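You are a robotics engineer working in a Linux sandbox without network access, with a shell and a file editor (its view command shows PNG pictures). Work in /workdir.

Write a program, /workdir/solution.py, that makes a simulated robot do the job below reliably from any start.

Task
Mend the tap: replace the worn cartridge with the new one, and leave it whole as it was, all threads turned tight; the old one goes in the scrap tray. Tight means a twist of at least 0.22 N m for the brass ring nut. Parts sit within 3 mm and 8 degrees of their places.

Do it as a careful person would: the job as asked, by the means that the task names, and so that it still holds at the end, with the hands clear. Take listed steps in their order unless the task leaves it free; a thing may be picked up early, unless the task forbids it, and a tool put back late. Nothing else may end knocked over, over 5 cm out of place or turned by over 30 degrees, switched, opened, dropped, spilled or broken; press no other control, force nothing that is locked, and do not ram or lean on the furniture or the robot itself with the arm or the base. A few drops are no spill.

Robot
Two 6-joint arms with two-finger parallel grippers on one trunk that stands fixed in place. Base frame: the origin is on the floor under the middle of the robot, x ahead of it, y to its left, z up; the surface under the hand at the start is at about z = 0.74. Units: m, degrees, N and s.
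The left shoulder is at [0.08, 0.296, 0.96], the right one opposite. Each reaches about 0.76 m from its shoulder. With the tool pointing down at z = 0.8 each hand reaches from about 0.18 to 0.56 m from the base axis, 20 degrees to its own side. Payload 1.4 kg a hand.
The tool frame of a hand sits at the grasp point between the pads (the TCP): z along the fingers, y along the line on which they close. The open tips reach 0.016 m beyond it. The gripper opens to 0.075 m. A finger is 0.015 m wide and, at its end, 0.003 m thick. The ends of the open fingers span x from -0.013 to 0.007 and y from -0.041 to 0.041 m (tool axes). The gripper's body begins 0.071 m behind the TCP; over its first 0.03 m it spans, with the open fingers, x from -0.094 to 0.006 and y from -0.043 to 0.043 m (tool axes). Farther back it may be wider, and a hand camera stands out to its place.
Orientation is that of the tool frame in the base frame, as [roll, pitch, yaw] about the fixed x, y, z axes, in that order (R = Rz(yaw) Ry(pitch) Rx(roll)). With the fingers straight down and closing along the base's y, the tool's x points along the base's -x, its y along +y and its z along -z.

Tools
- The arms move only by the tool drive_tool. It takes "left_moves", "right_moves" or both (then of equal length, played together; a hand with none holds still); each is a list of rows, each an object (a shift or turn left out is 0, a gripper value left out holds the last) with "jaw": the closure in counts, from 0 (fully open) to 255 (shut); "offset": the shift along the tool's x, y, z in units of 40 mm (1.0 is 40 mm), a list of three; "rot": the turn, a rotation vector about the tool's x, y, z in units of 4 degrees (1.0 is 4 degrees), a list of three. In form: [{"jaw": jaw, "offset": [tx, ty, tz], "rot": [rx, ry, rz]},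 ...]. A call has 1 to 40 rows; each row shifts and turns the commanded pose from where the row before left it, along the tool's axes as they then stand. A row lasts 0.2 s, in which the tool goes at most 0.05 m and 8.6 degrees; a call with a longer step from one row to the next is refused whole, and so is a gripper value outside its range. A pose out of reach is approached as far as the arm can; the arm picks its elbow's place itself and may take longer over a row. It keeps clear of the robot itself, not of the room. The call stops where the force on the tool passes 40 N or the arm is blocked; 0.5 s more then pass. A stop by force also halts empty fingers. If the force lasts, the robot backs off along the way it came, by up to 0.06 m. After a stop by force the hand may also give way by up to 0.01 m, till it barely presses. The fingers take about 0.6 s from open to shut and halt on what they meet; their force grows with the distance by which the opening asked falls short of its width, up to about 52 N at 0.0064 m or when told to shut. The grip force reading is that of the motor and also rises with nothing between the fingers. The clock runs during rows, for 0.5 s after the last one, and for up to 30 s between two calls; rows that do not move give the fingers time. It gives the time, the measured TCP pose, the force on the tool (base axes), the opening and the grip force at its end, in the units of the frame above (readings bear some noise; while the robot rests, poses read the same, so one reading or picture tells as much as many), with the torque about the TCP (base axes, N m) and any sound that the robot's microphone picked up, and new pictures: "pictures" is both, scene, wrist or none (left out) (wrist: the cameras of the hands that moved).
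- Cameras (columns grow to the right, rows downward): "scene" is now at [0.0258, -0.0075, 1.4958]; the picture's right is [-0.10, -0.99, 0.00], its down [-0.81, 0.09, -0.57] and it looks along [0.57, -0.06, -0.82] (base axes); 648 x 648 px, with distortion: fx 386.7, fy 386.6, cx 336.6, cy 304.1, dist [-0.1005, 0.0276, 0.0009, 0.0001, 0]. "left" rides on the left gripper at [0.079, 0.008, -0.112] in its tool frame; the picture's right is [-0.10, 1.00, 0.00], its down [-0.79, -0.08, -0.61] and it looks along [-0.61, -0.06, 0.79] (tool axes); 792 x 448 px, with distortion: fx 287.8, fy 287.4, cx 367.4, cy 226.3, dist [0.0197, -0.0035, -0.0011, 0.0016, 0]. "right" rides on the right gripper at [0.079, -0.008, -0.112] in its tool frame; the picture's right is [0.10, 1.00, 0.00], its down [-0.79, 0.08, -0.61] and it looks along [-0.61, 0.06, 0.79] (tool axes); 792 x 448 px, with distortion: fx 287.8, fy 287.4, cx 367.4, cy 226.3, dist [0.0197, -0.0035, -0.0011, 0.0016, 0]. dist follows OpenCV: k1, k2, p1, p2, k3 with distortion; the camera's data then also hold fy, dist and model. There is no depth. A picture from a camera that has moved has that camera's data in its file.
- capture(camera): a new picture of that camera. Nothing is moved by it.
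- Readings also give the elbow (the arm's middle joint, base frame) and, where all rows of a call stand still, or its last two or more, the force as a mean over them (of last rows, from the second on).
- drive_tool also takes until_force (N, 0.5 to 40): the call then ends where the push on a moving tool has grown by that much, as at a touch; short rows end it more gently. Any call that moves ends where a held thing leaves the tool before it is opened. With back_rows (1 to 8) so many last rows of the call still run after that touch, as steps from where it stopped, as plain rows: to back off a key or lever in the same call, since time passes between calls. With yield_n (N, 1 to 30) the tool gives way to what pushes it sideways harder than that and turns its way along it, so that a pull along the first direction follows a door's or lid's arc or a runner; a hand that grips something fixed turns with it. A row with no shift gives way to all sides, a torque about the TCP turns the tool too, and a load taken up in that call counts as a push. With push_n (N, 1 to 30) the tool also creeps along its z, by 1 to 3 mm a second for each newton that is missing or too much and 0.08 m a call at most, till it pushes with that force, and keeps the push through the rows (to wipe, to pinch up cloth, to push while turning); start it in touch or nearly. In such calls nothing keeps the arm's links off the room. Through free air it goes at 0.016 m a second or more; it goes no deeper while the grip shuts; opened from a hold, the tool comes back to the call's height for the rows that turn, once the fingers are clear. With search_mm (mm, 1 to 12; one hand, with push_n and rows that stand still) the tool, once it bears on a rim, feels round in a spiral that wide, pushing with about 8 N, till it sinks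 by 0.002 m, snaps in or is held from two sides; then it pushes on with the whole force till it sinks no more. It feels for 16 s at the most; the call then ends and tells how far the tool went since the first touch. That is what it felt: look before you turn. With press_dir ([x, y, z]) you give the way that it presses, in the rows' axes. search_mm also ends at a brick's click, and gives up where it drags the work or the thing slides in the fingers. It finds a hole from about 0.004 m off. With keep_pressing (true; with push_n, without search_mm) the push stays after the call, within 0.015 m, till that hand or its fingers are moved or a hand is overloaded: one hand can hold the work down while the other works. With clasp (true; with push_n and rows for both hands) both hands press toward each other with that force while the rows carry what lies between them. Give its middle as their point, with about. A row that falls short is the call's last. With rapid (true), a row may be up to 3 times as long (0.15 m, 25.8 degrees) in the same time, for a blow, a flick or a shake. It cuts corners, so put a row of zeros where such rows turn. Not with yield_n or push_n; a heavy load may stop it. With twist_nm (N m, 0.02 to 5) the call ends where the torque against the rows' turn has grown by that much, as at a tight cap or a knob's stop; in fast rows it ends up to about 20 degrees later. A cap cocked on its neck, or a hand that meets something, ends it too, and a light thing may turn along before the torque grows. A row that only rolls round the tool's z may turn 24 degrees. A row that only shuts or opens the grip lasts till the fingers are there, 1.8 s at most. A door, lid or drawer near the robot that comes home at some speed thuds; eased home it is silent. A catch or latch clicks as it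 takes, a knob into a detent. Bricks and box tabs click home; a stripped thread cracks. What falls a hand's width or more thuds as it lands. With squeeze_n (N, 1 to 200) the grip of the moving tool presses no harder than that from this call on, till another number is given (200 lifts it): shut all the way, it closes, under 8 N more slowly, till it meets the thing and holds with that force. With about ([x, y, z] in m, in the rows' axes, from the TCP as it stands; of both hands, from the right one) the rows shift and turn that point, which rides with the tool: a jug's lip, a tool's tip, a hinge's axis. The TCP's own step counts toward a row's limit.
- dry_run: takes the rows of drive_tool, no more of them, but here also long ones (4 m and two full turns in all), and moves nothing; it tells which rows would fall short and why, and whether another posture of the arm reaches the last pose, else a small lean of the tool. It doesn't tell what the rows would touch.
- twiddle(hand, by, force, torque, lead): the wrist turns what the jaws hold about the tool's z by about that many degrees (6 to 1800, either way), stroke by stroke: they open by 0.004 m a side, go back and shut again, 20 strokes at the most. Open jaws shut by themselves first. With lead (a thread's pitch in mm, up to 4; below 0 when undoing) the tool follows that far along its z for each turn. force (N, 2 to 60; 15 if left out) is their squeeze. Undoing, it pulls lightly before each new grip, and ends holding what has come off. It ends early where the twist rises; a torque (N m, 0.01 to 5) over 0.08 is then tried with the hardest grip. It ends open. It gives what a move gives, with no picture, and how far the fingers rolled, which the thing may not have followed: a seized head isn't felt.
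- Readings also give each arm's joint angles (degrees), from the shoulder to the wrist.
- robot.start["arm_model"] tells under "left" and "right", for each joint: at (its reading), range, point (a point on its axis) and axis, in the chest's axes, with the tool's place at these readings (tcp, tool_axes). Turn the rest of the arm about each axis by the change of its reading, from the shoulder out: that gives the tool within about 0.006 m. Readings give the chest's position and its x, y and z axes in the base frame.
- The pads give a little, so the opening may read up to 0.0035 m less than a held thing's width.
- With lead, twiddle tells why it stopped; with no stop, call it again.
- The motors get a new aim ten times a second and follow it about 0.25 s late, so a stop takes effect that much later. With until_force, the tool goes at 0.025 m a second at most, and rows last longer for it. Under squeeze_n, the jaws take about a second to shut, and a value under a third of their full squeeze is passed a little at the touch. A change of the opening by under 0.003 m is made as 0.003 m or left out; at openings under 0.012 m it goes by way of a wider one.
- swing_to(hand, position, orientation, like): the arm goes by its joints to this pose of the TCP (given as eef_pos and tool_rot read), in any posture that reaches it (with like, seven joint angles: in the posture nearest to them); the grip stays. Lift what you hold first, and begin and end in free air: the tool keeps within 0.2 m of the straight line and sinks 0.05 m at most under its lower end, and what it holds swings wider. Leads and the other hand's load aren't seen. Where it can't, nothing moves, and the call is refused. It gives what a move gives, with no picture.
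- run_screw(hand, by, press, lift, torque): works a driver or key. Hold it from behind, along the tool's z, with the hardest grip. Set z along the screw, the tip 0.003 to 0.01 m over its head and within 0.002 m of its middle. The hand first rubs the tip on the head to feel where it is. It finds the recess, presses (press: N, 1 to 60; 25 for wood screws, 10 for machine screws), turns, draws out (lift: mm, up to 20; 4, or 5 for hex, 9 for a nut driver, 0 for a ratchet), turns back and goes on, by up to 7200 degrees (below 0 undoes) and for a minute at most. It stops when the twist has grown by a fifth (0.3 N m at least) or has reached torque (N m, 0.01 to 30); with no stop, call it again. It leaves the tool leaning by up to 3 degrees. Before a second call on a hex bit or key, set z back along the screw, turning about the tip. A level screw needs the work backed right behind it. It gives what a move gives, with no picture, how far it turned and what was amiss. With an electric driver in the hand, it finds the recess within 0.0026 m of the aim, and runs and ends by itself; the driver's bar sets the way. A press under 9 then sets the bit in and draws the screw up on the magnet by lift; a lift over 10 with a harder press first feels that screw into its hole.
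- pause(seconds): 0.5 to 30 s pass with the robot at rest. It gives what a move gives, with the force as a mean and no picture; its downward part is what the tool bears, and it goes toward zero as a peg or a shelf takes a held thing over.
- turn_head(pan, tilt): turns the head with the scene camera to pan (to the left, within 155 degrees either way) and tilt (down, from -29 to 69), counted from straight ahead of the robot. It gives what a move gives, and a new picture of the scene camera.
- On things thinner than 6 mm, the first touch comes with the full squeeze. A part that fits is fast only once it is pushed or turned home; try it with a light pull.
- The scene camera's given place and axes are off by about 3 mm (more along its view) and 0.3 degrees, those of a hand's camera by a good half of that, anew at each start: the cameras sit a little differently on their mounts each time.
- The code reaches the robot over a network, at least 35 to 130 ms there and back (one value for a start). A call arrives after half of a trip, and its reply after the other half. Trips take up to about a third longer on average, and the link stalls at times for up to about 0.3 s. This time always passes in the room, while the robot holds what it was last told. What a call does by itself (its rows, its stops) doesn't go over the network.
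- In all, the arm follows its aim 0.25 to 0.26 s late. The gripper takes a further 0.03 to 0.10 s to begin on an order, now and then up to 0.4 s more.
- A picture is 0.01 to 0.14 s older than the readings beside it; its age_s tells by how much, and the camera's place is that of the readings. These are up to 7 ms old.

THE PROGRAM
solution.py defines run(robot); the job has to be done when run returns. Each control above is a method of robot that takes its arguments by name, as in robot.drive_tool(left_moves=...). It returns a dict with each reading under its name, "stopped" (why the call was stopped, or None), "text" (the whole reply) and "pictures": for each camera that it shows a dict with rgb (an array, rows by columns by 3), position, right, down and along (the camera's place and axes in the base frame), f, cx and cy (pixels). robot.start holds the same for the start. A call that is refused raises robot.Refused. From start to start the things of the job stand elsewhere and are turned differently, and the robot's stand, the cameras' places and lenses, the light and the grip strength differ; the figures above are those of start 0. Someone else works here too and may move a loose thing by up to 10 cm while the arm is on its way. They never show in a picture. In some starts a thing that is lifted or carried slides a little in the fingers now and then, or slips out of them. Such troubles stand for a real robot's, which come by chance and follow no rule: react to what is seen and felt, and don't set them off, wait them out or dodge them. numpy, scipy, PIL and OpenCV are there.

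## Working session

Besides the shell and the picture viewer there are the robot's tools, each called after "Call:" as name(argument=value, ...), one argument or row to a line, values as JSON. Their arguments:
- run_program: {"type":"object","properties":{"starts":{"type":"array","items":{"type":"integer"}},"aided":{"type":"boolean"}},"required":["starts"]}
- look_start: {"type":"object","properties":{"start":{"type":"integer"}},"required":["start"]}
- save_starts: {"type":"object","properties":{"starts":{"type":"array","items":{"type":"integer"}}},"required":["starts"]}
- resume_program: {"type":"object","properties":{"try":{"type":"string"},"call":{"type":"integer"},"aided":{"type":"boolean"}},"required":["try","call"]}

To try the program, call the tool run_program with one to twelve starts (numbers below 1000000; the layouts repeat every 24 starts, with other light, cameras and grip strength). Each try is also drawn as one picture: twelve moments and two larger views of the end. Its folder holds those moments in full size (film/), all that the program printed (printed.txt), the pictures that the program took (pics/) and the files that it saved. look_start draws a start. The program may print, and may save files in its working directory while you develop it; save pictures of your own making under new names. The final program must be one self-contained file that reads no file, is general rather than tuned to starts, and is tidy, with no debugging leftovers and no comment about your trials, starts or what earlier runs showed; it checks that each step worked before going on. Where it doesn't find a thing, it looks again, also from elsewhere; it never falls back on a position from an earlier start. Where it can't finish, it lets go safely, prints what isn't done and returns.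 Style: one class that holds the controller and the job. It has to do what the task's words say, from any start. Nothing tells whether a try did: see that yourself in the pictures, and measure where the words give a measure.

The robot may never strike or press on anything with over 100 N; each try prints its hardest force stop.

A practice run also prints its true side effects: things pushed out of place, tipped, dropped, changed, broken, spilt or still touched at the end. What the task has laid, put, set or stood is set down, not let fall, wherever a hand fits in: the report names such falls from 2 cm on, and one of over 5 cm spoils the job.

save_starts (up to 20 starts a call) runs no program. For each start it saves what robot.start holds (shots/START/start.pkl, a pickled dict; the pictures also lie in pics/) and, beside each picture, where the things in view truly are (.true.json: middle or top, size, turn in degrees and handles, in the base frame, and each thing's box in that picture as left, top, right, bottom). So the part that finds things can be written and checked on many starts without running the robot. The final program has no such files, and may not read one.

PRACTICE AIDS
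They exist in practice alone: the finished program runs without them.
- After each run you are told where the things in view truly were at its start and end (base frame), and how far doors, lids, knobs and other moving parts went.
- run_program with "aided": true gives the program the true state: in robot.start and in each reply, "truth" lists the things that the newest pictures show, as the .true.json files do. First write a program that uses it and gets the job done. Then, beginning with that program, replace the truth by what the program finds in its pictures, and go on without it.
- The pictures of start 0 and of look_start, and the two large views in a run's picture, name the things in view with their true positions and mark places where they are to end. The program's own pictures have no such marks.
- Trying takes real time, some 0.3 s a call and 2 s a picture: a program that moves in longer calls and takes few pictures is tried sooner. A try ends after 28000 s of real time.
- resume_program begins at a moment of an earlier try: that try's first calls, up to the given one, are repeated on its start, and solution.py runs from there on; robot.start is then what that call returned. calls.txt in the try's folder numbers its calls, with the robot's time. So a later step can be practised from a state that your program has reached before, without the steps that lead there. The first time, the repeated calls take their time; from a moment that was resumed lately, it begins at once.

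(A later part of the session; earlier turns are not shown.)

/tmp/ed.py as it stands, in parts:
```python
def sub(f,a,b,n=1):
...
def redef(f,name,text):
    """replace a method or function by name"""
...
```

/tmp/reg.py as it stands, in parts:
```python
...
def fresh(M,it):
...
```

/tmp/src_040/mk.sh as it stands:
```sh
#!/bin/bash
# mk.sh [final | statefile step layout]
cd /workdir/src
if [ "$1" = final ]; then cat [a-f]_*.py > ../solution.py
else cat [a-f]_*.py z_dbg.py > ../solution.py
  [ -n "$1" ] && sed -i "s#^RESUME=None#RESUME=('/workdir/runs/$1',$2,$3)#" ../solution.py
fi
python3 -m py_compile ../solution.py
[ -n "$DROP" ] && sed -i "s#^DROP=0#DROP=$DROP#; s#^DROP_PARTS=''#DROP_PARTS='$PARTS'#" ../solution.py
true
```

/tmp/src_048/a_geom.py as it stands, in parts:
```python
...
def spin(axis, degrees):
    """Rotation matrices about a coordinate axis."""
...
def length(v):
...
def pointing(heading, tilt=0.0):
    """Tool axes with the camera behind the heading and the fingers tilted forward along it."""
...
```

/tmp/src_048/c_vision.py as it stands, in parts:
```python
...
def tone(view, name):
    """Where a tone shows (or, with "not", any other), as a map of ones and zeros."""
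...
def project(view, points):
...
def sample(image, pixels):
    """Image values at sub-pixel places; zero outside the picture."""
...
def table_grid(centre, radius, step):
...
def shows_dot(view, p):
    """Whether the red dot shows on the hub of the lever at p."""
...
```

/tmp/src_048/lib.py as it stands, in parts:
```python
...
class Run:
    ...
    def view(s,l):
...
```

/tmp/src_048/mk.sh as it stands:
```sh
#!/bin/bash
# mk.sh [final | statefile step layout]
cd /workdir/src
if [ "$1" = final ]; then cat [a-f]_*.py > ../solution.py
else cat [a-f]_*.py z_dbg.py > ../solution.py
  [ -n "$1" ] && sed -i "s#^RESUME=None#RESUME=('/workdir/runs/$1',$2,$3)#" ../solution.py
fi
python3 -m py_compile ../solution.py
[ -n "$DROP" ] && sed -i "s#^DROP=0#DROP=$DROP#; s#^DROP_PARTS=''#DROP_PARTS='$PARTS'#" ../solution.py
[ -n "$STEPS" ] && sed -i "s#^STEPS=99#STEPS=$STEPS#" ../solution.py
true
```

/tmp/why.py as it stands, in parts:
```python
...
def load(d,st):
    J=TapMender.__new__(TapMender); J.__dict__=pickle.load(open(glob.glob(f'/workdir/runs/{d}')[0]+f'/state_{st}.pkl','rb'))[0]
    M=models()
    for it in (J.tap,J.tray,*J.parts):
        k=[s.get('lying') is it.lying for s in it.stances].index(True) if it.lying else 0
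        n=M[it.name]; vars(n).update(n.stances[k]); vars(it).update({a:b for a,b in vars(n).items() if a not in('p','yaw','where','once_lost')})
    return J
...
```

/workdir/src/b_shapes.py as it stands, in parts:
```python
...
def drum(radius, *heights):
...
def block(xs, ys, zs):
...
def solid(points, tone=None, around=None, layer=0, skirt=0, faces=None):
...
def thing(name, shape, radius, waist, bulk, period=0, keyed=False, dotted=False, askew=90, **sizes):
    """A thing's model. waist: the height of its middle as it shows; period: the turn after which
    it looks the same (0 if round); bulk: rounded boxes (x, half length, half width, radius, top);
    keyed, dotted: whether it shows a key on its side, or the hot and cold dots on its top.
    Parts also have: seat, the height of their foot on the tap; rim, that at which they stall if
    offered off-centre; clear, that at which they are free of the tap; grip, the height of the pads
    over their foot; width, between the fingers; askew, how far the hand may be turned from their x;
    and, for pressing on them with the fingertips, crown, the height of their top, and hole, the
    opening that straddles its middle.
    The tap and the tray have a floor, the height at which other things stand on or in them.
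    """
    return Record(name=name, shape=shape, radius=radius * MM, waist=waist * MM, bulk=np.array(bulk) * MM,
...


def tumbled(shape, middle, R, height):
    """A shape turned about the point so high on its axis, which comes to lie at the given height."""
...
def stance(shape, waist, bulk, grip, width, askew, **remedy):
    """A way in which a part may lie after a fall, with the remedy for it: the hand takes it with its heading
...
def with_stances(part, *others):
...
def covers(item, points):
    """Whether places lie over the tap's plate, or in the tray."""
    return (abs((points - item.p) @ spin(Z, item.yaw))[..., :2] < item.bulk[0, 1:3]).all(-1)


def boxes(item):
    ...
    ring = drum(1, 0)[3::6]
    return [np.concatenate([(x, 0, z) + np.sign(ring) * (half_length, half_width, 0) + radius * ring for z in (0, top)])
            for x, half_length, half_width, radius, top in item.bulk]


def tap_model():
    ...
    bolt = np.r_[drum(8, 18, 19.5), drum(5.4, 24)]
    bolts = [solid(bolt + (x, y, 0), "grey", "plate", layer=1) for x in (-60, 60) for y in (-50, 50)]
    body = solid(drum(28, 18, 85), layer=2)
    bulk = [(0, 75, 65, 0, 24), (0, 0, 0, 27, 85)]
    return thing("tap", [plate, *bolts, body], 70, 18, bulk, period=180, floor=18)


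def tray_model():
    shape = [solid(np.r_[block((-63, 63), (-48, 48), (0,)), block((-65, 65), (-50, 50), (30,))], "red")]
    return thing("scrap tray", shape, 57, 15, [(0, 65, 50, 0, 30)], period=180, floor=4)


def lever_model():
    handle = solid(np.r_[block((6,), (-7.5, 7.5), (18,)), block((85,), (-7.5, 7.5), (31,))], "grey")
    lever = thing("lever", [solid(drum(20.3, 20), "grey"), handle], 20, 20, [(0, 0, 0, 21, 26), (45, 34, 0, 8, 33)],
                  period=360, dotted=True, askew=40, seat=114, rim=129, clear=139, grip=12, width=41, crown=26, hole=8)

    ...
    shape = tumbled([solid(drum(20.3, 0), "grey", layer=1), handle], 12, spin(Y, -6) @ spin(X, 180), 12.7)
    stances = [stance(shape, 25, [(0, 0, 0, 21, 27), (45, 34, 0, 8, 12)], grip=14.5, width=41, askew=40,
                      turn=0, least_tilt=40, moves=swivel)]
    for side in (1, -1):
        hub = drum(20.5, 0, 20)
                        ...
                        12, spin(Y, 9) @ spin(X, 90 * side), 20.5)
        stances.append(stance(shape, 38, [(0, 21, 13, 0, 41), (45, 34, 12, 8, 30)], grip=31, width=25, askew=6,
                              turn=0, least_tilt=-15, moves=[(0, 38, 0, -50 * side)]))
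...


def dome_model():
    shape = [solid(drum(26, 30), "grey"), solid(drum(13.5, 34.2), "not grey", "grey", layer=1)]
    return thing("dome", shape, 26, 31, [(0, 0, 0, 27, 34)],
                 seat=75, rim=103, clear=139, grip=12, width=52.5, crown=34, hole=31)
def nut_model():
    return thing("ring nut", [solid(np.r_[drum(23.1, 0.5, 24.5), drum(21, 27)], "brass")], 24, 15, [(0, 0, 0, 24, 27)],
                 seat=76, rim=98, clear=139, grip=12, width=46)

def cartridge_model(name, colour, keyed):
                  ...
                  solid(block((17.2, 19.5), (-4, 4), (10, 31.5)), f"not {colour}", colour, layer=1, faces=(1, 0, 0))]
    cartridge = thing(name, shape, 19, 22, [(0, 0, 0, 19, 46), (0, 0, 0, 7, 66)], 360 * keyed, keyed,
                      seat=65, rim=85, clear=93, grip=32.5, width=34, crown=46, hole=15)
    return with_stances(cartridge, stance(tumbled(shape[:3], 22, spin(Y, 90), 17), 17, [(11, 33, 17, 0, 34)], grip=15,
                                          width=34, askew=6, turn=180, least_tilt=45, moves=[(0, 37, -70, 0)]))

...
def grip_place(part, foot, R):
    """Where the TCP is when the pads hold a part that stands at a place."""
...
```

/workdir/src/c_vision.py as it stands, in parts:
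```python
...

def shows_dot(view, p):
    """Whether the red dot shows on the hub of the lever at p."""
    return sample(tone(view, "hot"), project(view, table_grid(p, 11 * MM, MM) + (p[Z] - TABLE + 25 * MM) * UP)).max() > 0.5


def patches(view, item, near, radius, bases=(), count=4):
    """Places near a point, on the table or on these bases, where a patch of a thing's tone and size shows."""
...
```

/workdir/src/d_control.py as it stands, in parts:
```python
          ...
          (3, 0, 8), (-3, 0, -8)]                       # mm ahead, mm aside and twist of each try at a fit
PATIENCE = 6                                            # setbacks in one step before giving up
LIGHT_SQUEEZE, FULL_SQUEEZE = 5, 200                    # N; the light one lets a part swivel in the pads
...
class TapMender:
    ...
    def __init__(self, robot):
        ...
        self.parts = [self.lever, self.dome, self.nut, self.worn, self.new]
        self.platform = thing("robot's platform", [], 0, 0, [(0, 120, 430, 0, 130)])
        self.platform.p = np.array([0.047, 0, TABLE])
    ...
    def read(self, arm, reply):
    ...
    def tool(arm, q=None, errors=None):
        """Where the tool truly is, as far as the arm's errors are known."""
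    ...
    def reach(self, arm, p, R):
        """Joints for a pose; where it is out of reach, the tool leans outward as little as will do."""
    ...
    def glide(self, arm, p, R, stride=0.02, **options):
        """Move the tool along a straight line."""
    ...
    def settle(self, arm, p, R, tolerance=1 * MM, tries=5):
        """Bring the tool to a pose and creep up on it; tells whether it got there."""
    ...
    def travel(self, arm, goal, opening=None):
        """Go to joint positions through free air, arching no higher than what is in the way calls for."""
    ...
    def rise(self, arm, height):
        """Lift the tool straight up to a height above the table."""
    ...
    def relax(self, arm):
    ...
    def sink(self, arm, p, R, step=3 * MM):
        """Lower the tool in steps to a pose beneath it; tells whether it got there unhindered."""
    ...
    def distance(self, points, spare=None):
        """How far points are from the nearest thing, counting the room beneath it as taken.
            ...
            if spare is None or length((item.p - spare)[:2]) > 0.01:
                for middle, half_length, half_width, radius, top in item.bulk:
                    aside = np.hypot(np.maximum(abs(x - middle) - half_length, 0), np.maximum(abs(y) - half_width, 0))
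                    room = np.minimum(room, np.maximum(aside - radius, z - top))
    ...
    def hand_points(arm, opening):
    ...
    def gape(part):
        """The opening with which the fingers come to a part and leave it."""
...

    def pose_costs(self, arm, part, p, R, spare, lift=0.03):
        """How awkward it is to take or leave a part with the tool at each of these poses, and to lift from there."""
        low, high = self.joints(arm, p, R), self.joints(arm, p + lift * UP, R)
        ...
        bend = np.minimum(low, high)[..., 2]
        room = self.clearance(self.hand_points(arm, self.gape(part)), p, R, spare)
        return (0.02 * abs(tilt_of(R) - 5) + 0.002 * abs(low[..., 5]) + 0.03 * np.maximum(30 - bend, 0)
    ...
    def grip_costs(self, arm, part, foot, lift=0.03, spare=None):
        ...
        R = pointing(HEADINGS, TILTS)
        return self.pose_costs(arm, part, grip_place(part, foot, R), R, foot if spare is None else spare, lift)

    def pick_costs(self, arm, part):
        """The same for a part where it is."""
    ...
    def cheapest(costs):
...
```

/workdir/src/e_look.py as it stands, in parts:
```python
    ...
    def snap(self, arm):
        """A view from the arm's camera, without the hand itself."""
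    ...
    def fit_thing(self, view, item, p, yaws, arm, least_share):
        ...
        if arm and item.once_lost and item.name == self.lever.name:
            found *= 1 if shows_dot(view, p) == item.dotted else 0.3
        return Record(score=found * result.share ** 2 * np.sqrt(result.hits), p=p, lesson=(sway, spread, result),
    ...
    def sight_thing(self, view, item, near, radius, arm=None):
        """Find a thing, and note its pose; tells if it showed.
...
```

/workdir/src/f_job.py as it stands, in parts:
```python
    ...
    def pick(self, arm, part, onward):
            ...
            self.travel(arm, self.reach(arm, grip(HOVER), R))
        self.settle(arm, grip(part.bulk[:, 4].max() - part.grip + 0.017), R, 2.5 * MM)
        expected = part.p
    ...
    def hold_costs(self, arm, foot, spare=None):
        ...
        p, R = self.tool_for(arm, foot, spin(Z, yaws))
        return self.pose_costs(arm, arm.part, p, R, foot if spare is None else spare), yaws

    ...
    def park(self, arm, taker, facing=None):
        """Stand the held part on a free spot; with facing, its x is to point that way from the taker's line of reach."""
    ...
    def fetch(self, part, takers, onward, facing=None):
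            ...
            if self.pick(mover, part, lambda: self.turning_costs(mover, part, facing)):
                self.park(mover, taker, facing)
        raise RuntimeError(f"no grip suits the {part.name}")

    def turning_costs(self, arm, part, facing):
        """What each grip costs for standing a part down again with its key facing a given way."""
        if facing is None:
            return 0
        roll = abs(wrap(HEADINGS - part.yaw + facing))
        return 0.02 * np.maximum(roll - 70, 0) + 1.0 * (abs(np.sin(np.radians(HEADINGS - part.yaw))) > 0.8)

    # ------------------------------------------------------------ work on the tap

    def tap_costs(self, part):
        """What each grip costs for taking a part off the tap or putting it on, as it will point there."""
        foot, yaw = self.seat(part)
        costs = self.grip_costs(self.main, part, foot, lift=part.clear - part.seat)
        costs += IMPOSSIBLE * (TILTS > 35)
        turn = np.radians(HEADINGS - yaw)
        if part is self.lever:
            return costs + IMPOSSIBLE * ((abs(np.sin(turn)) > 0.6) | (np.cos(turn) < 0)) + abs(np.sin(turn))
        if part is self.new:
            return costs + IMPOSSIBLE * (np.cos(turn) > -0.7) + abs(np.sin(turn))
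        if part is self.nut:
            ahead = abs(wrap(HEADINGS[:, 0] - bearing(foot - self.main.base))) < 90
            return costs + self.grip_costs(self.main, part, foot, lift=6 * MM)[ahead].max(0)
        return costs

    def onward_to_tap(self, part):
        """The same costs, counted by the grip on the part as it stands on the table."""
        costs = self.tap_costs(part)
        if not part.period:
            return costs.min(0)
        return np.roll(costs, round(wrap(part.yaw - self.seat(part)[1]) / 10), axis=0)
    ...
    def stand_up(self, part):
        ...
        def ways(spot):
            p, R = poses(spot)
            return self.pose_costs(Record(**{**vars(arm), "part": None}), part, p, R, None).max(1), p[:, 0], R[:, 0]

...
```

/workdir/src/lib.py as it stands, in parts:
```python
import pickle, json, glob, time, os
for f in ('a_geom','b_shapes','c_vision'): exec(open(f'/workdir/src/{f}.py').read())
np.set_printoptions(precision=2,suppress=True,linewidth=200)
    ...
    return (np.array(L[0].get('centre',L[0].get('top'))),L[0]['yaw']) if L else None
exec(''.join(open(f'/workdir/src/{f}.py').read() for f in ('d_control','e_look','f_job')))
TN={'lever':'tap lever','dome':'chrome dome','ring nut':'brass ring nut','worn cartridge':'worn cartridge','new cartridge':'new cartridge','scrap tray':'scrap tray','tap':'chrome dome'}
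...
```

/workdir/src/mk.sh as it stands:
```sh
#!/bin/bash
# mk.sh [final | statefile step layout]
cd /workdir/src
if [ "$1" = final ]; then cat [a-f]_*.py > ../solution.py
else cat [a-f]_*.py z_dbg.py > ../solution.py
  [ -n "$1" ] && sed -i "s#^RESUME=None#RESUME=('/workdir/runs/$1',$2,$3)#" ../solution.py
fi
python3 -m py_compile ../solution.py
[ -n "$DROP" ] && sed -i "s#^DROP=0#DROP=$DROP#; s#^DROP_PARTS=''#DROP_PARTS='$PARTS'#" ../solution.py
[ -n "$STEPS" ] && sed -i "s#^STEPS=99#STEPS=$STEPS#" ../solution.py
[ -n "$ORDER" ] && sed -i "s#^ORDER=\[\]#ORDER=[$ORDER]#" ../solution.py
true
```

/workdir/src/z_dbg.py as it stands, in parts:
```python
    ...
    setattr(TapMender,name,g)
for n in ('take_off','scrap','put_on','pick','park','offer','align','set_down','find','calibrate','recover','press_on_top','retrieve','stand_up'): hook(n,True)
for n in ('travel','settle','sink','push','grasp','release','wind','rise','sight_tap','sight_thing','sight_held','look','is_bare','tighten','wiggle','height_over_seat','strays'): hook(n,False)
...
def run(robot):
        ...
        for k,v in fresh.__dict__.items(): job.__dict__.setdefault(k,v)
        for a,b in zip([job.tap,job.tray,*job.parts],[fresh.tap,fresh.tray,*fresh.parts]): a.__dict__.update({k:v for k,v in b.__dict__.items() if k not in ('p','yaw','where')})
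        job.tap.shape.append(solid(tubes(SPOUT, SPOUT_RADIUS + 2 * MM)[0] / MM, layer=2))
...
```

```bash
cd /workdir; cat > /tmp/e4.py <<'E'
exec(open('/tmp/ed.py').read())
redef('c_vision','shows_dot','''def shows_dot(view, p):
    """Whether the red dot, rather than the dark socket, shows on the hub of the lever at p."""
    pixels = project(view, table_grid(p, 11 * MM, MM) + (p[Z] - TABLE + 25 * MM) * UP)
    red = sample(view.rgb, pixels)[..., 0]
    return (sample(tone(view, "hot"), pixels) * (red > 0.6 * np.median(red))).max() > 0.5
''')
# bulk rows get a y
sub('b_shapes','rounded boxes (x, half length','rounded boxes (x, y, half length')
sub('b_shapes','item.bulk[0, 1:3]','item.bulk[0, 2:4]')
sub('b_shapes','(x, 0, z) + np.sign(ring)','(x, y, z) + np.sign(ring)')
sub('b_shapes','for x, half_length, half_width, radius, top in','for x, y, half_length, half_width, radius, top in')
sub('b_shapes','''    bolts = [solid(bolt + (x, y, 0), "grey", "plate", layer=1) for x in (-60, 60) for y in (-50, 50)]''','''    corners = block((-60, 60), (-50, 50), (0,))
    bolts = [solid(bolt + corner, "grey", "plate", layer=1) for corner in corners]''')
sub('b_shapes','[(0, 75, 65, 0, 24), (0, 0, 0, 27, 85)]','[(0, 0, 75, 65, 0, 18), (0, 0, 0, 0, 27, 85), *((x, y, 0, 0, 8, 24) for x, y, _ in corners)]')
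sub('b_shapes','[(0, 65, 50, 0, 30)]','[(0, 0, 65, 50, 0, 30)]')
sub('b_shapes','''    lever = thing("lever", [solid(drum(20.3, 20), "grey"), handle], 20, 20, [(0, 0, 0, 21, 26), (45, 34, 0, 8, 33)],
                  period=360, dotted=True, askew=40, seat=114, rim=129, clear=139, grip=12, width=41, crown=26, hole=8)''',
'''    bulk = [(0, 0, 0, 0, 21, 26), (45, 0, 34, 0, 8, 33)]
    lever = thing("lever", [solid(drum(20.3, 20), "grey"), handle], 20, 20, bulk, period=360, dotted=True, askew=40,
                  seat=114, rim=129, clear=139, grip=12, width=41, crown=26, hole=8)''')
sub('b_shapes','[(0, 0, 0, 21, 27), (45, 34, 0, 8, 12)]','[(0, 0, 0, 0, 21, 27), (45, 0, 34, 0, 8, 12)]')
sub('b_shapes','[(0, 21, 13, 0, 41), (45, 34, 12, 8, 30)]','[(0, 0, 21, 13, 0, 41), (45, 0, 34, 12, 8, 30)]')
sub('b_shapes','[(0, 0, 0, 27, 34)]','[(0, 0, 0, 0, 27, 34)]')
sub('b_shapes','''    return thing("ring nut", [solid(np.r_[drum(23.1, 0.5, 24.5), drum(21, 27)], "brass")], 24, 15, [(0, 0, 0, 24, 27)],
                 seat=76''','''    shape = [solid(np.r_[drum(23.1, 0.5, 24.5), drum(21, 27)], "brass")]
    return thing("ring nut", shape, 24, 15, [(0, 0, 0, 0, 24, 27)], seat=76''')
sub('b_shapes','[(0, 0, 0, 19, 46), (0, 0, 0, 7, 66)]','[(0, 0, 0, 0, 19, 46), (0, 0, 0, 0, 7, 66)]')
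sub('b_shapes','''    return with_stances(cartridge, stance(tumbled(shape[:3], 22, spin(Y, 90), 17), 17, [(11, 33, 17, 0, 34)], grip=15,
                                          width=34, askew=6, turn=180, least_tilt=45, moves=[(0, 37, -70, 0)]))''',
'''    lying = stance(tumbled(shape[:3], 22, spin(Y, 90), 17), 17, [(11, 0, 33, 17, 0, 34)], grip=15, width=34, askew=6,
                   turn=180, least_tilt=45, moves=[(0, 37, -70, 0)])
    return with_stances(cartridge, lying)''')
sub('d_control','[(0, 120, 430, 0, 130)]','[(0, 0, 120, 430, 0, 130)]')
sub('d_control','''                for middle, half_length, half_width, radius, top in item.bulk:
                    aside = np.hypot(np.maximum(abs(x - middle) - half_length, 0), np.maximum(abs(y) - half_width, 0))''',
'''                for x0, y0, half_length, half_width, radius, top in item.bulk:
                    aside = np.hypot(np.maximum(abs(x - x0) - half_length, 0), np.maximum(abs(y - y0) - half_width, 0))''')
sub('f_job','part.bulk[:, 4].max()','part.bulk[:, -1].max()')
# pose_costs by opening
sub('d_control','''    def pose_costs(self, arm, part, p, R, spare, lift=0.03):
        """How awkward it is to take or leave a part with the tool at each of these poses, and to lift from there."""''',
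'''    def pose_costs(self, arm, opening, p, R, spare, lift=0.03):
        """How awkward each of these tool poses is with the fingers so far open, and lifting from there."""''')
sub('d_control','self.hand_points(arm, self.gape(part)), p, R, spare)','self.hand_points(arm, opening), p, R, spare)')
sub('d_control','''        return self.pose_costs(arm, part, grip_place(part, foot, R), R, foot if spare is None else spare, lift)''',
'''        spare = foot if spare is None else spare
        return self.pose_costs(arm, self.gape(part), grip_place(part, foot, R), R, spare, lift)''')
sub('f_job','self.pose_costs(arm, arm.part, p, R,','self.pose_costs(arm, self.gape(arm.part), p, R,')
sub('f_job','''            return self.pose_costs(Record(**{**vars(arm), "part": None}), part, p, R, None).max(1), p[:, 0], R[:, 0]''',
'''            empty = Record(**{**vars(arm), "part": None})
            return self.pose_costs(empty, self.gape(part), p, R, None).max(1), p[:, 0], R[:, 0]''')
sub('f_job','''                self.park(mover, taker, facing)
        raise RuntimeError(f"no grip suits the {part.name}")
''','''                self.park(mover, taker, facing)
        if min(self.pick_costs(arm, part).min() for arm in self.arms) > IMPOSSIBLE:
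            self.drag(part)
        raise RuntimeError(f"no grip suits the {part.name}")

    def drag(self, part):
        """Draw a part that no grip gets at towards open table, with the fingertips bearing lightly on its top."""
        def over(shift, R):
            return part.p + part.bulk[0, -1] * UP + shift - R @ FINGERTIPS, R

        def costs(arm, shift):
            return self.pose_costs(arm, 8 * MM, *over(shift, pointing(HEADINGS, TILTS)), part.p)

        arm = min(self.arms, key=lambda arm: costs(arm, 0).min())
        if costs(arm, 0).min() > IMPOSSIBLE:
            return
        goals = part.p + drum(60, 0)[::2] * MM
        room = np.minimum(self.distance(np.linspace(part.p, goals, 7), part.p), 0.07).mean(0)
        effort = length(goals[:, None] - self.spots).min(1) + abs(length((goals - arm.base)[:, :2]) - 0.36)
        shift = goals[np.argmax(room - 0.5 * effort)] - part.p
        R = pointing(*self.cheapest(2 * costs(arm, 0) + costs(arm, shift)))
        self.use(arm)
        self.travel(arm, self.reach(arm, *over(HOVER * UP, R)), 8 * MM)
        for height in (25 * MM, 10 * MM):
            self.settle(arm, *over(height * UP, R), 2 * MM, tries=3)
            self.sight_thing(self.snap(arm), part, part.p, 0, arm)
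        self.sink(arm, *over(-8 * MM * UP, R))
        self.glide(arm, self.tool(arm)[0] + shift, R, stride=0.006, free=False, load=4)
        self.relax(arm)
        self.rise(arm, part.bulk[0, -1] + HOVER)
        part.p, part.where = part.p + shift, "lost"
''')
sub('d_control','PATIENCE = 6 ','PATIENCE = 10')
sub('z_dbg',"'retrieve','stand_up')","'retrieve','stand_up','drag')")
sub('z_dbg',"for a,b in zip([job.tap,job.tray,*job.parts],[fresh.tap,fresh.tray,*fresh.parts]): a.__dict__.update({k:v for k,v in b.__dict__.items() if k not in ('p','yaw','where')})",
"""for a,b in zip([job.tap,job.tray,job.platform,*job.parts],[fresh.tap,fresh.tray,fresh.platform,*fresh.parts]):
            ks=[s.get('lying') is a.lying for s in a.stances].index(True) if getattr(a,'lying',None) and hasattr(a,'stances') else 0
            vars(b).update(b.stances[ks]); a.__dict__.update({k:v for k,v in b.__dict__.items() if k not in ('p','yaw','where','once_lost')})""")
E
python3 /tmp/e4.py; sed -i 's/for it in (J.tap,J.tray,\*J.parts):/J.platform.bulk=np.array([(0,0,120,430,0,130)])*MM\n    for it in (J.tap,J.tray,*J.parts):/' /tmp/why.py; python3 /tmp/why.py 050_start103:118:lever 050_start105:390:lever 050_start106:316:lever; python3 /tmp/t12.py 050_start102:47,48 050_start107:75,81,105; ls runs/050_start105/*.pkl | tail -12 | tr '\n' ' '; STEPS=1 src/mk.sh 050_start105/state_387.pkl 8 9,1
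```

```text
050_start103:118:lever [46.98 97.77  0.  ] -4 0 best [np.float64(10.72), np.float64(15.41)]
   left dist 0.497 n 9 grip 0.0 20.0 room 2.5 point [ -3. -28.  16.] at [53.95 69.77 25.02]
050_start105:390:lever [  60.94 -214.75    0.  ] 119 None best [np.float64(16.0), np.float64(12.57)]
   right dist 0.553 n 55 grip -40.0 50.0 room 2.1 point [  45.  -25. -100.] at [ -39.92 -162.75   48.1 ]
050_start106:316:lever [-23.53  91.43   0.  ] 11 0 best [np.float64(1.55), np.float64(15.13)]
   left dist 0.402 n 13 grip 10.0 0.0 room 5.0 point [ -3.  -24.5  16. ] at [-14.84  68.08  23.  ]
050_start102 47 True 1.4s 0.6/0.59 2.0/0.58 0.0/0.38 0.0/0.48 tilt 174 dp [1.18 1.39] dyaw -4.7
050_start102 48 True 1.2s 2.4/0.61 1.1/0.74 0.0/0.21 0.0/0.31 tilt 174 dp [-2.2   0.11] dyaw 4.3
050_start107 75 True 1.0s 0.5/0.59 3.5/0.81 0.0/0.52 0.0/0.34 tilt 174 dp [1.69 2.01] dyaw 0.0
050_start107 81 True 0.8s 0.7/0.75 4.6/0.86 0.0/0.39 0.0/0.48 tilt 174 dp [1.58 1.05] dyaw -1.0
050_start107 105 True 0.9s 0.5/0.61 4.9/0.94 0.0/0.41 0.0/0.38 tilt 174 dp [-0.46  1.57] dyaw 0.2
runs/050_start105/state_345.pkl runs/050_start105/state_358.pkl runs/050_start105/state_367.pkl runs/050_start105/state_381.pkl runs/050_start105/state_387.pkl runs/050_start105/state_390.pkl runs/050_start105/state_392.pkl runs/050_start105/state_394.pkl runs/050_start105/state_396.pkl runs/050_start105/state_63.pkl runs/050_start105/state_74.pkl runs/050_start105/state_9.pkl 
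```

Call:
resume_program(
  try="050_start105",
  call=387,
  aided=true,
)

```text
start 105: the program ran to its end; ended at 584 s after 138 calls; force stops 0; side effects: mt lever was dropped, not set down; picture: runs/052_start105/film.png
truly, at the start (base frame, m): new cartridge middle [0.476, -0.414, 0.773], turned 31.0 degrees; chrome dome middle [0.523, -0.24, 0.832], turned -135.0 degrees; tap lever middle [0.5, -0.263, 0.871], turned -135.0 degrees; worn cartridge middle [0.522, -0.24, 0.838], turned -135.0 degrees; scrap tray top [0.373, -0.356, 0.744], turned 150.0 degrees; scrap tray middle [0.373, -0.356, 0.755], turned 150.0 degrees; leaflet middle [0.601, -0.612, 0.873], turned -148.0 degrees
truly, at the end (base frame, m): new cartridge middle [0.476, -0.414, 0.773], turned 31.0 degrees; chrome dome middle [0.523, -0.24, 0.832], turned -135.0 degrees; tap lever middle [0.501, -0.264, 0.871], turned -134.0 degrees; worn cartridge middle [0.522, -0.24, 0.838], turned -135.0 degrees; scrap tray top [0.373, -0.356, 0.744], turned 150.0 degrees; scrap tray middle [0.373, -0.356, 0.755], turned 150.0 degrees; leaflet middle [0.601, -0.612, 0.873], turned -148.0 degrees
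#408 Setback while fitting the lever: no grip suits the lever
#429 Setback while fitting the lever: no grip suits the lever
#475 Setback while fitting the lever: the lever slipped out of the fingers
#525 The tap is mended.
```

```bash
cd /workdir; ls; wc -l src/*.py; cat src/mk.sh; src/lg 052_start105 | head -120
```

```text
__pycache__
dev
pics
runs
shots
solution.py
src
start0
  119 src/a_geom.py
  168 src/b_shapes.py
  224 src/c_vision.py
  306 src/d_control.py
  254 src/e_look.py
  667 src/f_job.py
   60 src/lib.py
  151 src/z_dbg.py
 1949 total
#!/bin/bash
# mk.sh [final | statefile step layout]
cd /workdir/src
if [ "$1" = final ]; then cat [a-f]_*.py > ../solution.py
else cat [a-f]_*.py z_dbg.py > ../solution.py
  [ -n "$1" ] && sed -i "s#^RESUME=None#RESUME=('/workdir/runs/$1',$2,$3)#" ../solution.py
fi
python3 -m py_compile ../solution.py
[ -n "$DROP" ] && sed -i "s#^DROP=0#DROP=$DROP#; s#^DROP_PARTS=''#DROP_PARTS='$PARTS'#" ../solution.py
[ -n "$STEPS" ] && sed -i "s#^STEPS=99#STEPS=$STEPS#" ../solution.py
[ -n "$ORDER" ] && sed -i "s#^ORDER=\[\]#ORDER=[$ORDER]#" ../solution.py
true
> recover() #387 t0
  rise(left,0.168) #388 t423.4 l p[-491. 814.4 263.5] h96 tl11.0,-0.3 w75.1 F[-0.3 0.3 -0.2] Tz0.02
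  rise(right,0.168) #390 t425.1 r p[-39.6 -181.2 168.5] h-10 tl35.6,0.1 w58.3 F[-0.4 0.3 -2.6] Tz0.03
> put_on(lever) #390 t425.1
  > pick(right,lever) #390 t425.1
  > pick(right,lever) #390 t425.1
  > pick(right,lever) #390 t425.1
  > pick(right,lever) #390 t425.1
  > pick(right,lever) #390 t425.1
  > drag(lever) #390 t425.1
    travel(right,0.008) #391 t430.2 r p[56.6 -206.7 114.1] h-50 tl45.2,0.5 w8.4 F[-3.1 -0.1 0.6] Tz0.04
    settle(right,0.002) True #392 t431.4 r p[55.3 -206.7 64.3] h-50 tl44.9,0.1 w8.4 F[1.3 0.3 1.5] Tz0.00
    sight_thing(lever,0,right) pic 1 True [(58, 0.68)] [62.8 -212.5 0.] 118 ERR [-2.9 -0. 0.] yaw -0.6 tilt 0.0/0
    settle(right,0.002) False #396 t433.8 r p[55.6 -203.9 47.9] h-50 tl45.0,-0.3 w8.4 F[1. -1.7 -0.9] Tz0.07
    sight_thing(lever,0,right) pic 2 False [(0, 0.0)]
    sink(right) False #405 t440.0 r p[58. -205.1 38.9] h-50 tl45.4,0.1 w8.6 F[-0.5 0.8 3.9] Tz0.01
    rise(right,0.101) #408 t445.2 r p[43. -195.6 100.1] h-54 tl51.9,1.3 w8.4 F[-0.7 -0.4 -0.9] Tz-0.02
PRINT Setback while fitting the lever: no grip suits the lever
> recover() #408 t445.2
  rise(left,0.168) #409 t446.0 l p[-491. 814.4 263.5] h96 tl11.0,-0.3 w75.1 F[0.4 -0.3 -0.3] Tz0.00
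  rise(right,0.168) #411 t448.5 r p[42.2 -194.7 166.4] h-54 tl51.3,1.1 w57.8 F[0.4 -0.5 -2.9] Tz0.00
  > retrieve(lever) #411 t448.5
    > find(right,lever) #411 t448.5
      sight_thing(lever,0.13,right) pic 3 False [..]
      travel(right) #413 t452.5 r p[-28.1 -140. 160.7] h-10 tl15.1,0.1 w57.8 F[-7.3 2.6 -1.6] Tz-0.05
      sight_tap(right) pic 4 True [(95, 0.92)] x [-0.6 -1.8 -1.3 -0.3 0.1 0.1] p [-28.1 -139. 161.1]
      sight_thing(lever,0.22,right) pic 4 True [..] [62.4 -211.4 0.] 118 ERR [-1.9 -0.7 0.] yaw 0.1 tilt 0.0/0
> put_on(lever) #414 t452.5
  > pick(right,lever) #414 t452.5
    travel(right,0.065) #415 t459.4 r p[65.7 -208.3 99.8] h-60 tl40.5,0.6 w64.8 F[-7.1 0.7 0.] Tz0.03
    > find(right,lever) #415 t459.4
      sight_thing(lever,0.13,right) pic 5 True [..] [63.9 -211.5 0.] 118 ERR [-0.4 -0.8 0.] yaw -0.1 tilt 0.0/0
  > pick(right,lever) #416 t459.4
  > pick(right,lever) #416 t459.4
  > pick(right,lever) #416 t459.4
  > pick(right,lever) #416 t459.4
  > drag(lever) #416 t459.4
    travel(right,0.008) #417 t465.5 r p[58.9 -202.7 116.9] h-50 tl45.4,0.3 w9.2 F[-1.9 -0.7 0.6] Tz0.00
    settle(right,0.002) True #418 t466.9 r p[57.7 -202.9 63.5] h-50 tl44.9,-0.2 w9.2 F[1.9 -0.2 1.5] Tz0.05
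    sight_thing(lever,0,right) pic 6 True [(57, 0.67)] [62.7 -210.8 0.] 118 ERR [-1.6 -0.1 0.] yaw -0.4 tilt 0.0/0
    settle(right,0.002) True #420 t467.8 r p[55.5 -202.8 47.1] h-50 tl44.9,-0.1 w9.2 F[-0.6 0.7 2.2] Tz-0.01
    sight_thing(lever,0,right) pic 7 False [(0, 0.0)]
    sink(right) False #426 t471.7 r p[57.5 -203.7 39.2] h-50 tl45.2,0.1 w9.2 F[-6.7 0.8 4.] Tz-0.04
    rise(right,0.101) #429 t476.8 r p[40.4 -196.7 97.8] h-55 tl51.8,1.1 w9.2 F[-1. -0.4 -1.8] Tz-0.03
PRINT Setback while fitting the lever: no grip suits the lever
> recover() #429 t476.8
  rise(left,0.168) #430 t477.6 l p[-491. 814.4 263.5] h96 tl11.0,-0.3 w75.1 F[0. 0.1 1.1] Tz0.04
  rise(right,0.168) #432 t480.1 r p[40.5 -196.5 166.1] h-55 tl51.9,1.3 w58.1 F[-1.3 -0.4 -2.3] Tz-0.04
  > retrieve(lever) #432 t480.1
    > find(right,lever) #432 t480.1
      sight_thing(lever,0.13,right) pic 8 False [..]
      travel(right) #434 t484.1 r p[-25.8 -141.1 161.6] h-10 tl14.9,0.2 w58.1 F[-5. 1.5 -0.8] Tz-0.03
      sight_tap(right) pic 9 True [(95, 0.94)] x [-0.1 -1.7 -1. -0.3 0. 0.] p [-26. -140.4 161.6]
      sight_thing(lever,0.22,right) pic 9 True [..] [61.9 -210.9 0.] 118 ERR [-0.8 -1. 0.] yaw 1.2 tilt 0.0/0
> put_on(lever) #435 t484.1
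  > pick(right,lever) #435 t484.1
    travel(right,0.065) #436 t490.8 r p[60.7 -205.4 97.3] h-60 tl40.5,0.3 w65.1 F[-1.8 -0.3 0.2] Tz0.04
    > find(right,lever) #436 t490.8
      sight_thing(lever,0.13,right) pic 10 True [..] [62.1 -209.8 0.] 117 ERR [-0.7 0.2 0.] yaw -0.3 tilt 0.0/0
    settle(right,0.0025) True #438 t493.9 r p[61. -207.5 56.5] h-60 tl39.8,0.1 w65.1 F[0.6 0.7 1.5] Tz-0.05
    sight_thing(lever,0,right) pic 11 True [(64, 0.78)] [60.7 -208.7 0.] 116 ERR [-2. 1.3 0.] yaw -0.9 tilt 0.0/0
    settle(right,0.0015) True #442 t496.7 r p[57.8 -204.9 17.8] h-60 tl39.9,-0.1 w65.1 F[8.1 -0.8 -3.2] Tz-0.07
    sight_thing(lever,0,right) pic 12 False [(0, 0.0)]
    settle(right) False #448 t500.7 r p[58.9 -204.5 19.5] h-60 tl39.8,-0.0 w65.1 F[4.3 -0.4 -0.2] Tz-0.01
    grasp(right,lever) #449 t502.3 r p[58.4 -204.5 18.9] h-60 tl39.7,-0.2 w41.0 F[3.7 1. 1.1] Tz0.00
    rise(right,0.0941) #450 t503.9 r p[51.4 -202.7 84.5] h-60 tl38.3,-1.5 w41.0 F[-2.4 -0.2 -3.7] Tz-0.02
    sight_held(right) pic 13 False [(12, 0.22), (18, 0.28)] hold [8.4 0. 17.6] x [-0. 2.9 -1.9 -2.1 0.2 1.6] ERR [-1.4 1.7 2.4] yaw 0.1 tilt 1.9/2
  > park(right,right,0) #451 t503.9
     carry zmax 194 room 16
    travel(right) #452 t507.8 r p[-139.6 102.5 90.3] h-70 tl39.7,-0.1 w41.0 F[-1.1 -3.4 0.1] Tz0.00
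    sight_held(right) pic 14 False [(9, 0.17), (11, 0.18)] hold [8.4 0. 17.6] x [-0.6 1.4 -4.2 0.5 -1.7 -2.1] ERR [-1.3 3.5 2.4] yaw 3.9 tilt 0.1/1
    is_bare(right) True #453 t507.8 r p[-140.1 102.3 90.3] h-70 tl39.7,-0.1 w41.0 F[-1.1 -3.4 0.1] Tz0.00
    > set_down(right,106) #453 t507.8
      settle(right,0.002) True #454 t509.2 r p[-141. 105.1 30.5] h-70 tl39.8,0.1 w41.0 F[-0.3 -0.1 0.7] Tz0.00
      sink(right) False #460 t513.8 r p[-141.4 104.5 19.2] h-70 tl39.8,-0.1 w41.0 F[-1.7 1.8 6.6] Tz0.05
      release(right,table) #462 t515.6 r p[-143.3 102.7 18.1] h-70 tl40.0,-0.4 w65.1 F[0.5 1.4 -0.2] Tz-0.02
      rise(right,0.0939) #463 t517.1 r p[-145.1 101.3 94.7] h-70 tl40.1,-0.9 w65.1 F[1. 0.5 -2.6] Tz-0.01
  > pick(right,lever) #463 t517.1
    travel(right,0.065) #464 t524.6 r p[-138.9 98.9 96.4] h140 tl4.2,0.1 w65.1 F[-0.8 0.2 3.] Tz-0.03
    > find(right,lever) #464 t524.6
      sight_tap(right) pic 15 False [(0, 0.0)] x [0. 0. 0. 0. 0. 0.] p [-140.1 98.5 96.4]
      sight_thing(lever,0.13,right) pic 15 True [..] [-137.4 97. 0.] 102 ERR [1.8 1.8 0.] yaw -0.2 tilt 0.0/0
    settle(right,0.0025) True #466 t527.1 r p[-138.7 98. 56.] h140 tl5.0,0.4 w65.1 F[-0.1 0.7 1.6] Tz-0.06
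    sight_thing(lever,0,right) pic 16 True [(52, 0.9)] [-136.9 98. 0.] 101 ERR [2.3 2.8 0.] yaw -0.7 tilt 0.0/0
    settle(right,0.0015) True #468 t528.4 r p[-136.6 97.7 20.5] h140 tl5.3,0.0 w65.1 F[-0.7 0.2 1.5] Tz-0.01
    sight_thing(lever,0,right) pic 17 True [(51, 0.81)] [-137.7 97.9 0.] 102 ERR [1.5 2.7 0.] yaw -0.2 tilt 0.0/0
    settle(right) True #473 t531.5 r p[-138.6 97.7 20.1] h140 tl5.1,-0.1 w65.1 F[-1.6 -0.3 2.1] Tz-0.02
    grasp(right,lever) #474 t532.7 r p[-137.2 98.2 20.4] h140 tl5.2,-0.0 w40.8 F[-2.1 -1.1 0.2] Tz-0.06
    !! 475 ['stopped in row 5 (right hand): the held thing left the tool; the commanded pose is now the measured one']
    SLIP 475 [[0.0358, 0.5672, 1.0035], [0.3874, -0.1388, 0.8339]]
PRINT Setback while fitting the lever: the lever slipped out of the fingers
> recover() #475 t534.8
  rise(left,0.168) #476 t535.5 l p[-491.1 814.4 263.5] h96 tl11.0,-0.3 w75.1 F[0. 0.4 0.1] Tz-0.01
  rise(right,0.168) #478 t538.3 r p[-138.9 96.2 166.4] h140 tl5.4,0.2 w57.8 F[0. -1.3 -3.2] Tz0.05
  > retrieve(lever) #478 t538.3
    > find(right,lever) #478 t538.3
      sight_thing(lever,0.13,right) pic 18 True [..] [-139.8 93.3 0.] 101 ERR [0.5 3.1 0.] yaw -0.9 tilt 0.0/0
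> put_on(lever) #479 t538.3
  > pick(right,lever) #479 t538.3
    travel(right,0.065) #480 t540.9 r p[-136.5 95.2 96.6] h140 tl4.8,-0.5 w64.8 F[-0.5 1.1 1.2] Tz0.01
    > find(right,lever) #480 t540.9
      sight_tap(right) pic 19 False [(0, 0.0)] x [0. 0. 0. 0. 0. 0.] p [-137.5 95. 96.7]
      sight_thing(lever,0.13,right) pic 19 True [..] [-139.2 92.9 0.] 101 ERR [1. 2.7 0.] yaw -1.2 tilt 0.0/0
    settle(right,0.0025) True #484 t544.9 r p[-138.5 93. 60.6] h140 tl4.6,-0.1 w64.8 F[0.4 -0.3 -1.9] Tz0.02
    sight_thing(lever,0,right) pic 20 True [(54, 0.93)] [-139. 92.9 0.] 100 ERR [1.2 2.7 0.] yaw -1.6 tilt 0.0/0
    settle(right,0.0015) False #490 t549.2 r p[-137.8 94.6 20.6] h140 tl4.7,-0.4 w64.8 F[1.8 -0.7 -0.3] Tz0.06
    sight_thing(lever,0,right) pic 21 True [(54, 0.83)] [-139.4 93. 0.] 102 ERR [0.8 2.8 0.] yaw -0.3 tilt 0.0/0
    settle(right) True #494 t551.6 r p[-140. 92.6 19.6] h140 tl5.0,0.1 w64.8 F[2.4 -0.3 -1.] Tz0.01
    grasp(right,lever) #495 t552.9 r p[-139. 94.2 19.4] h140 tl4.8,-0.3 w41.0 F[2.1 0.2 -0.3] Tz-0.01
    rise(right,0.0951) #496 t554.5 r p[-141.5 93.1 92.8] h140 tl5.1,0.2 w41.0 F[1.8 0.4 -3.2] Tz0.04
    sight_held(right) pic 22 True [(27, 0.75), (25, 0.76)] hold [1.4 -0.1 17.5] x [-0.6 0.6 1.2 0.5 0.1 3.6] ERR [0.8 2.4 2.] yaw -3.7 tilt 0.7/1
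  > offer(lever,0.122) #497 t554.5
     carry zmax 202 room 23
    travel(right,None) #498 t562.7 r p[-1. -1.1 169.3] h-102 tl4.8,-0.4 w41.0 F[-9.5 -0.8 -3.1] Tz0.01
    sight_held(right) pic 23 True [(25, 0.69), (26, 0.72)] hold [2.3 -1. 16.2] x [-0.8 0.6 3. -0.3 0.7 8.2] ERR [-0.3 2. 1.] yaw -1.0 tilt 1.0/1
    sight_tap(right) pic 23 True [(93, 0.92)] x [-0.1 -0.4 -0.1 -0.1 0. 0.] p [-1.6 -1.9 168.4]
     held at [-2.5 -0.6 152.1] ERR [-0.3 2.2 1.1] yaw -1.0 tilt 0.9/1
    settle(right,0.002) True #500 t563.5 r p[1.7 -1.5 156.] h-105 tl4.3,0.1 w41.0 F[0.9 -0.1 -2.] Tz0.01
    > align() #500 t563.5
      settle(right,0.0007) False #504 t566.6 r p[1.5 -1.1 150.6] h-105 tl4.2,0.5 w41.0 F[-0.5 -0.2 -1.5] Tz0.02
```

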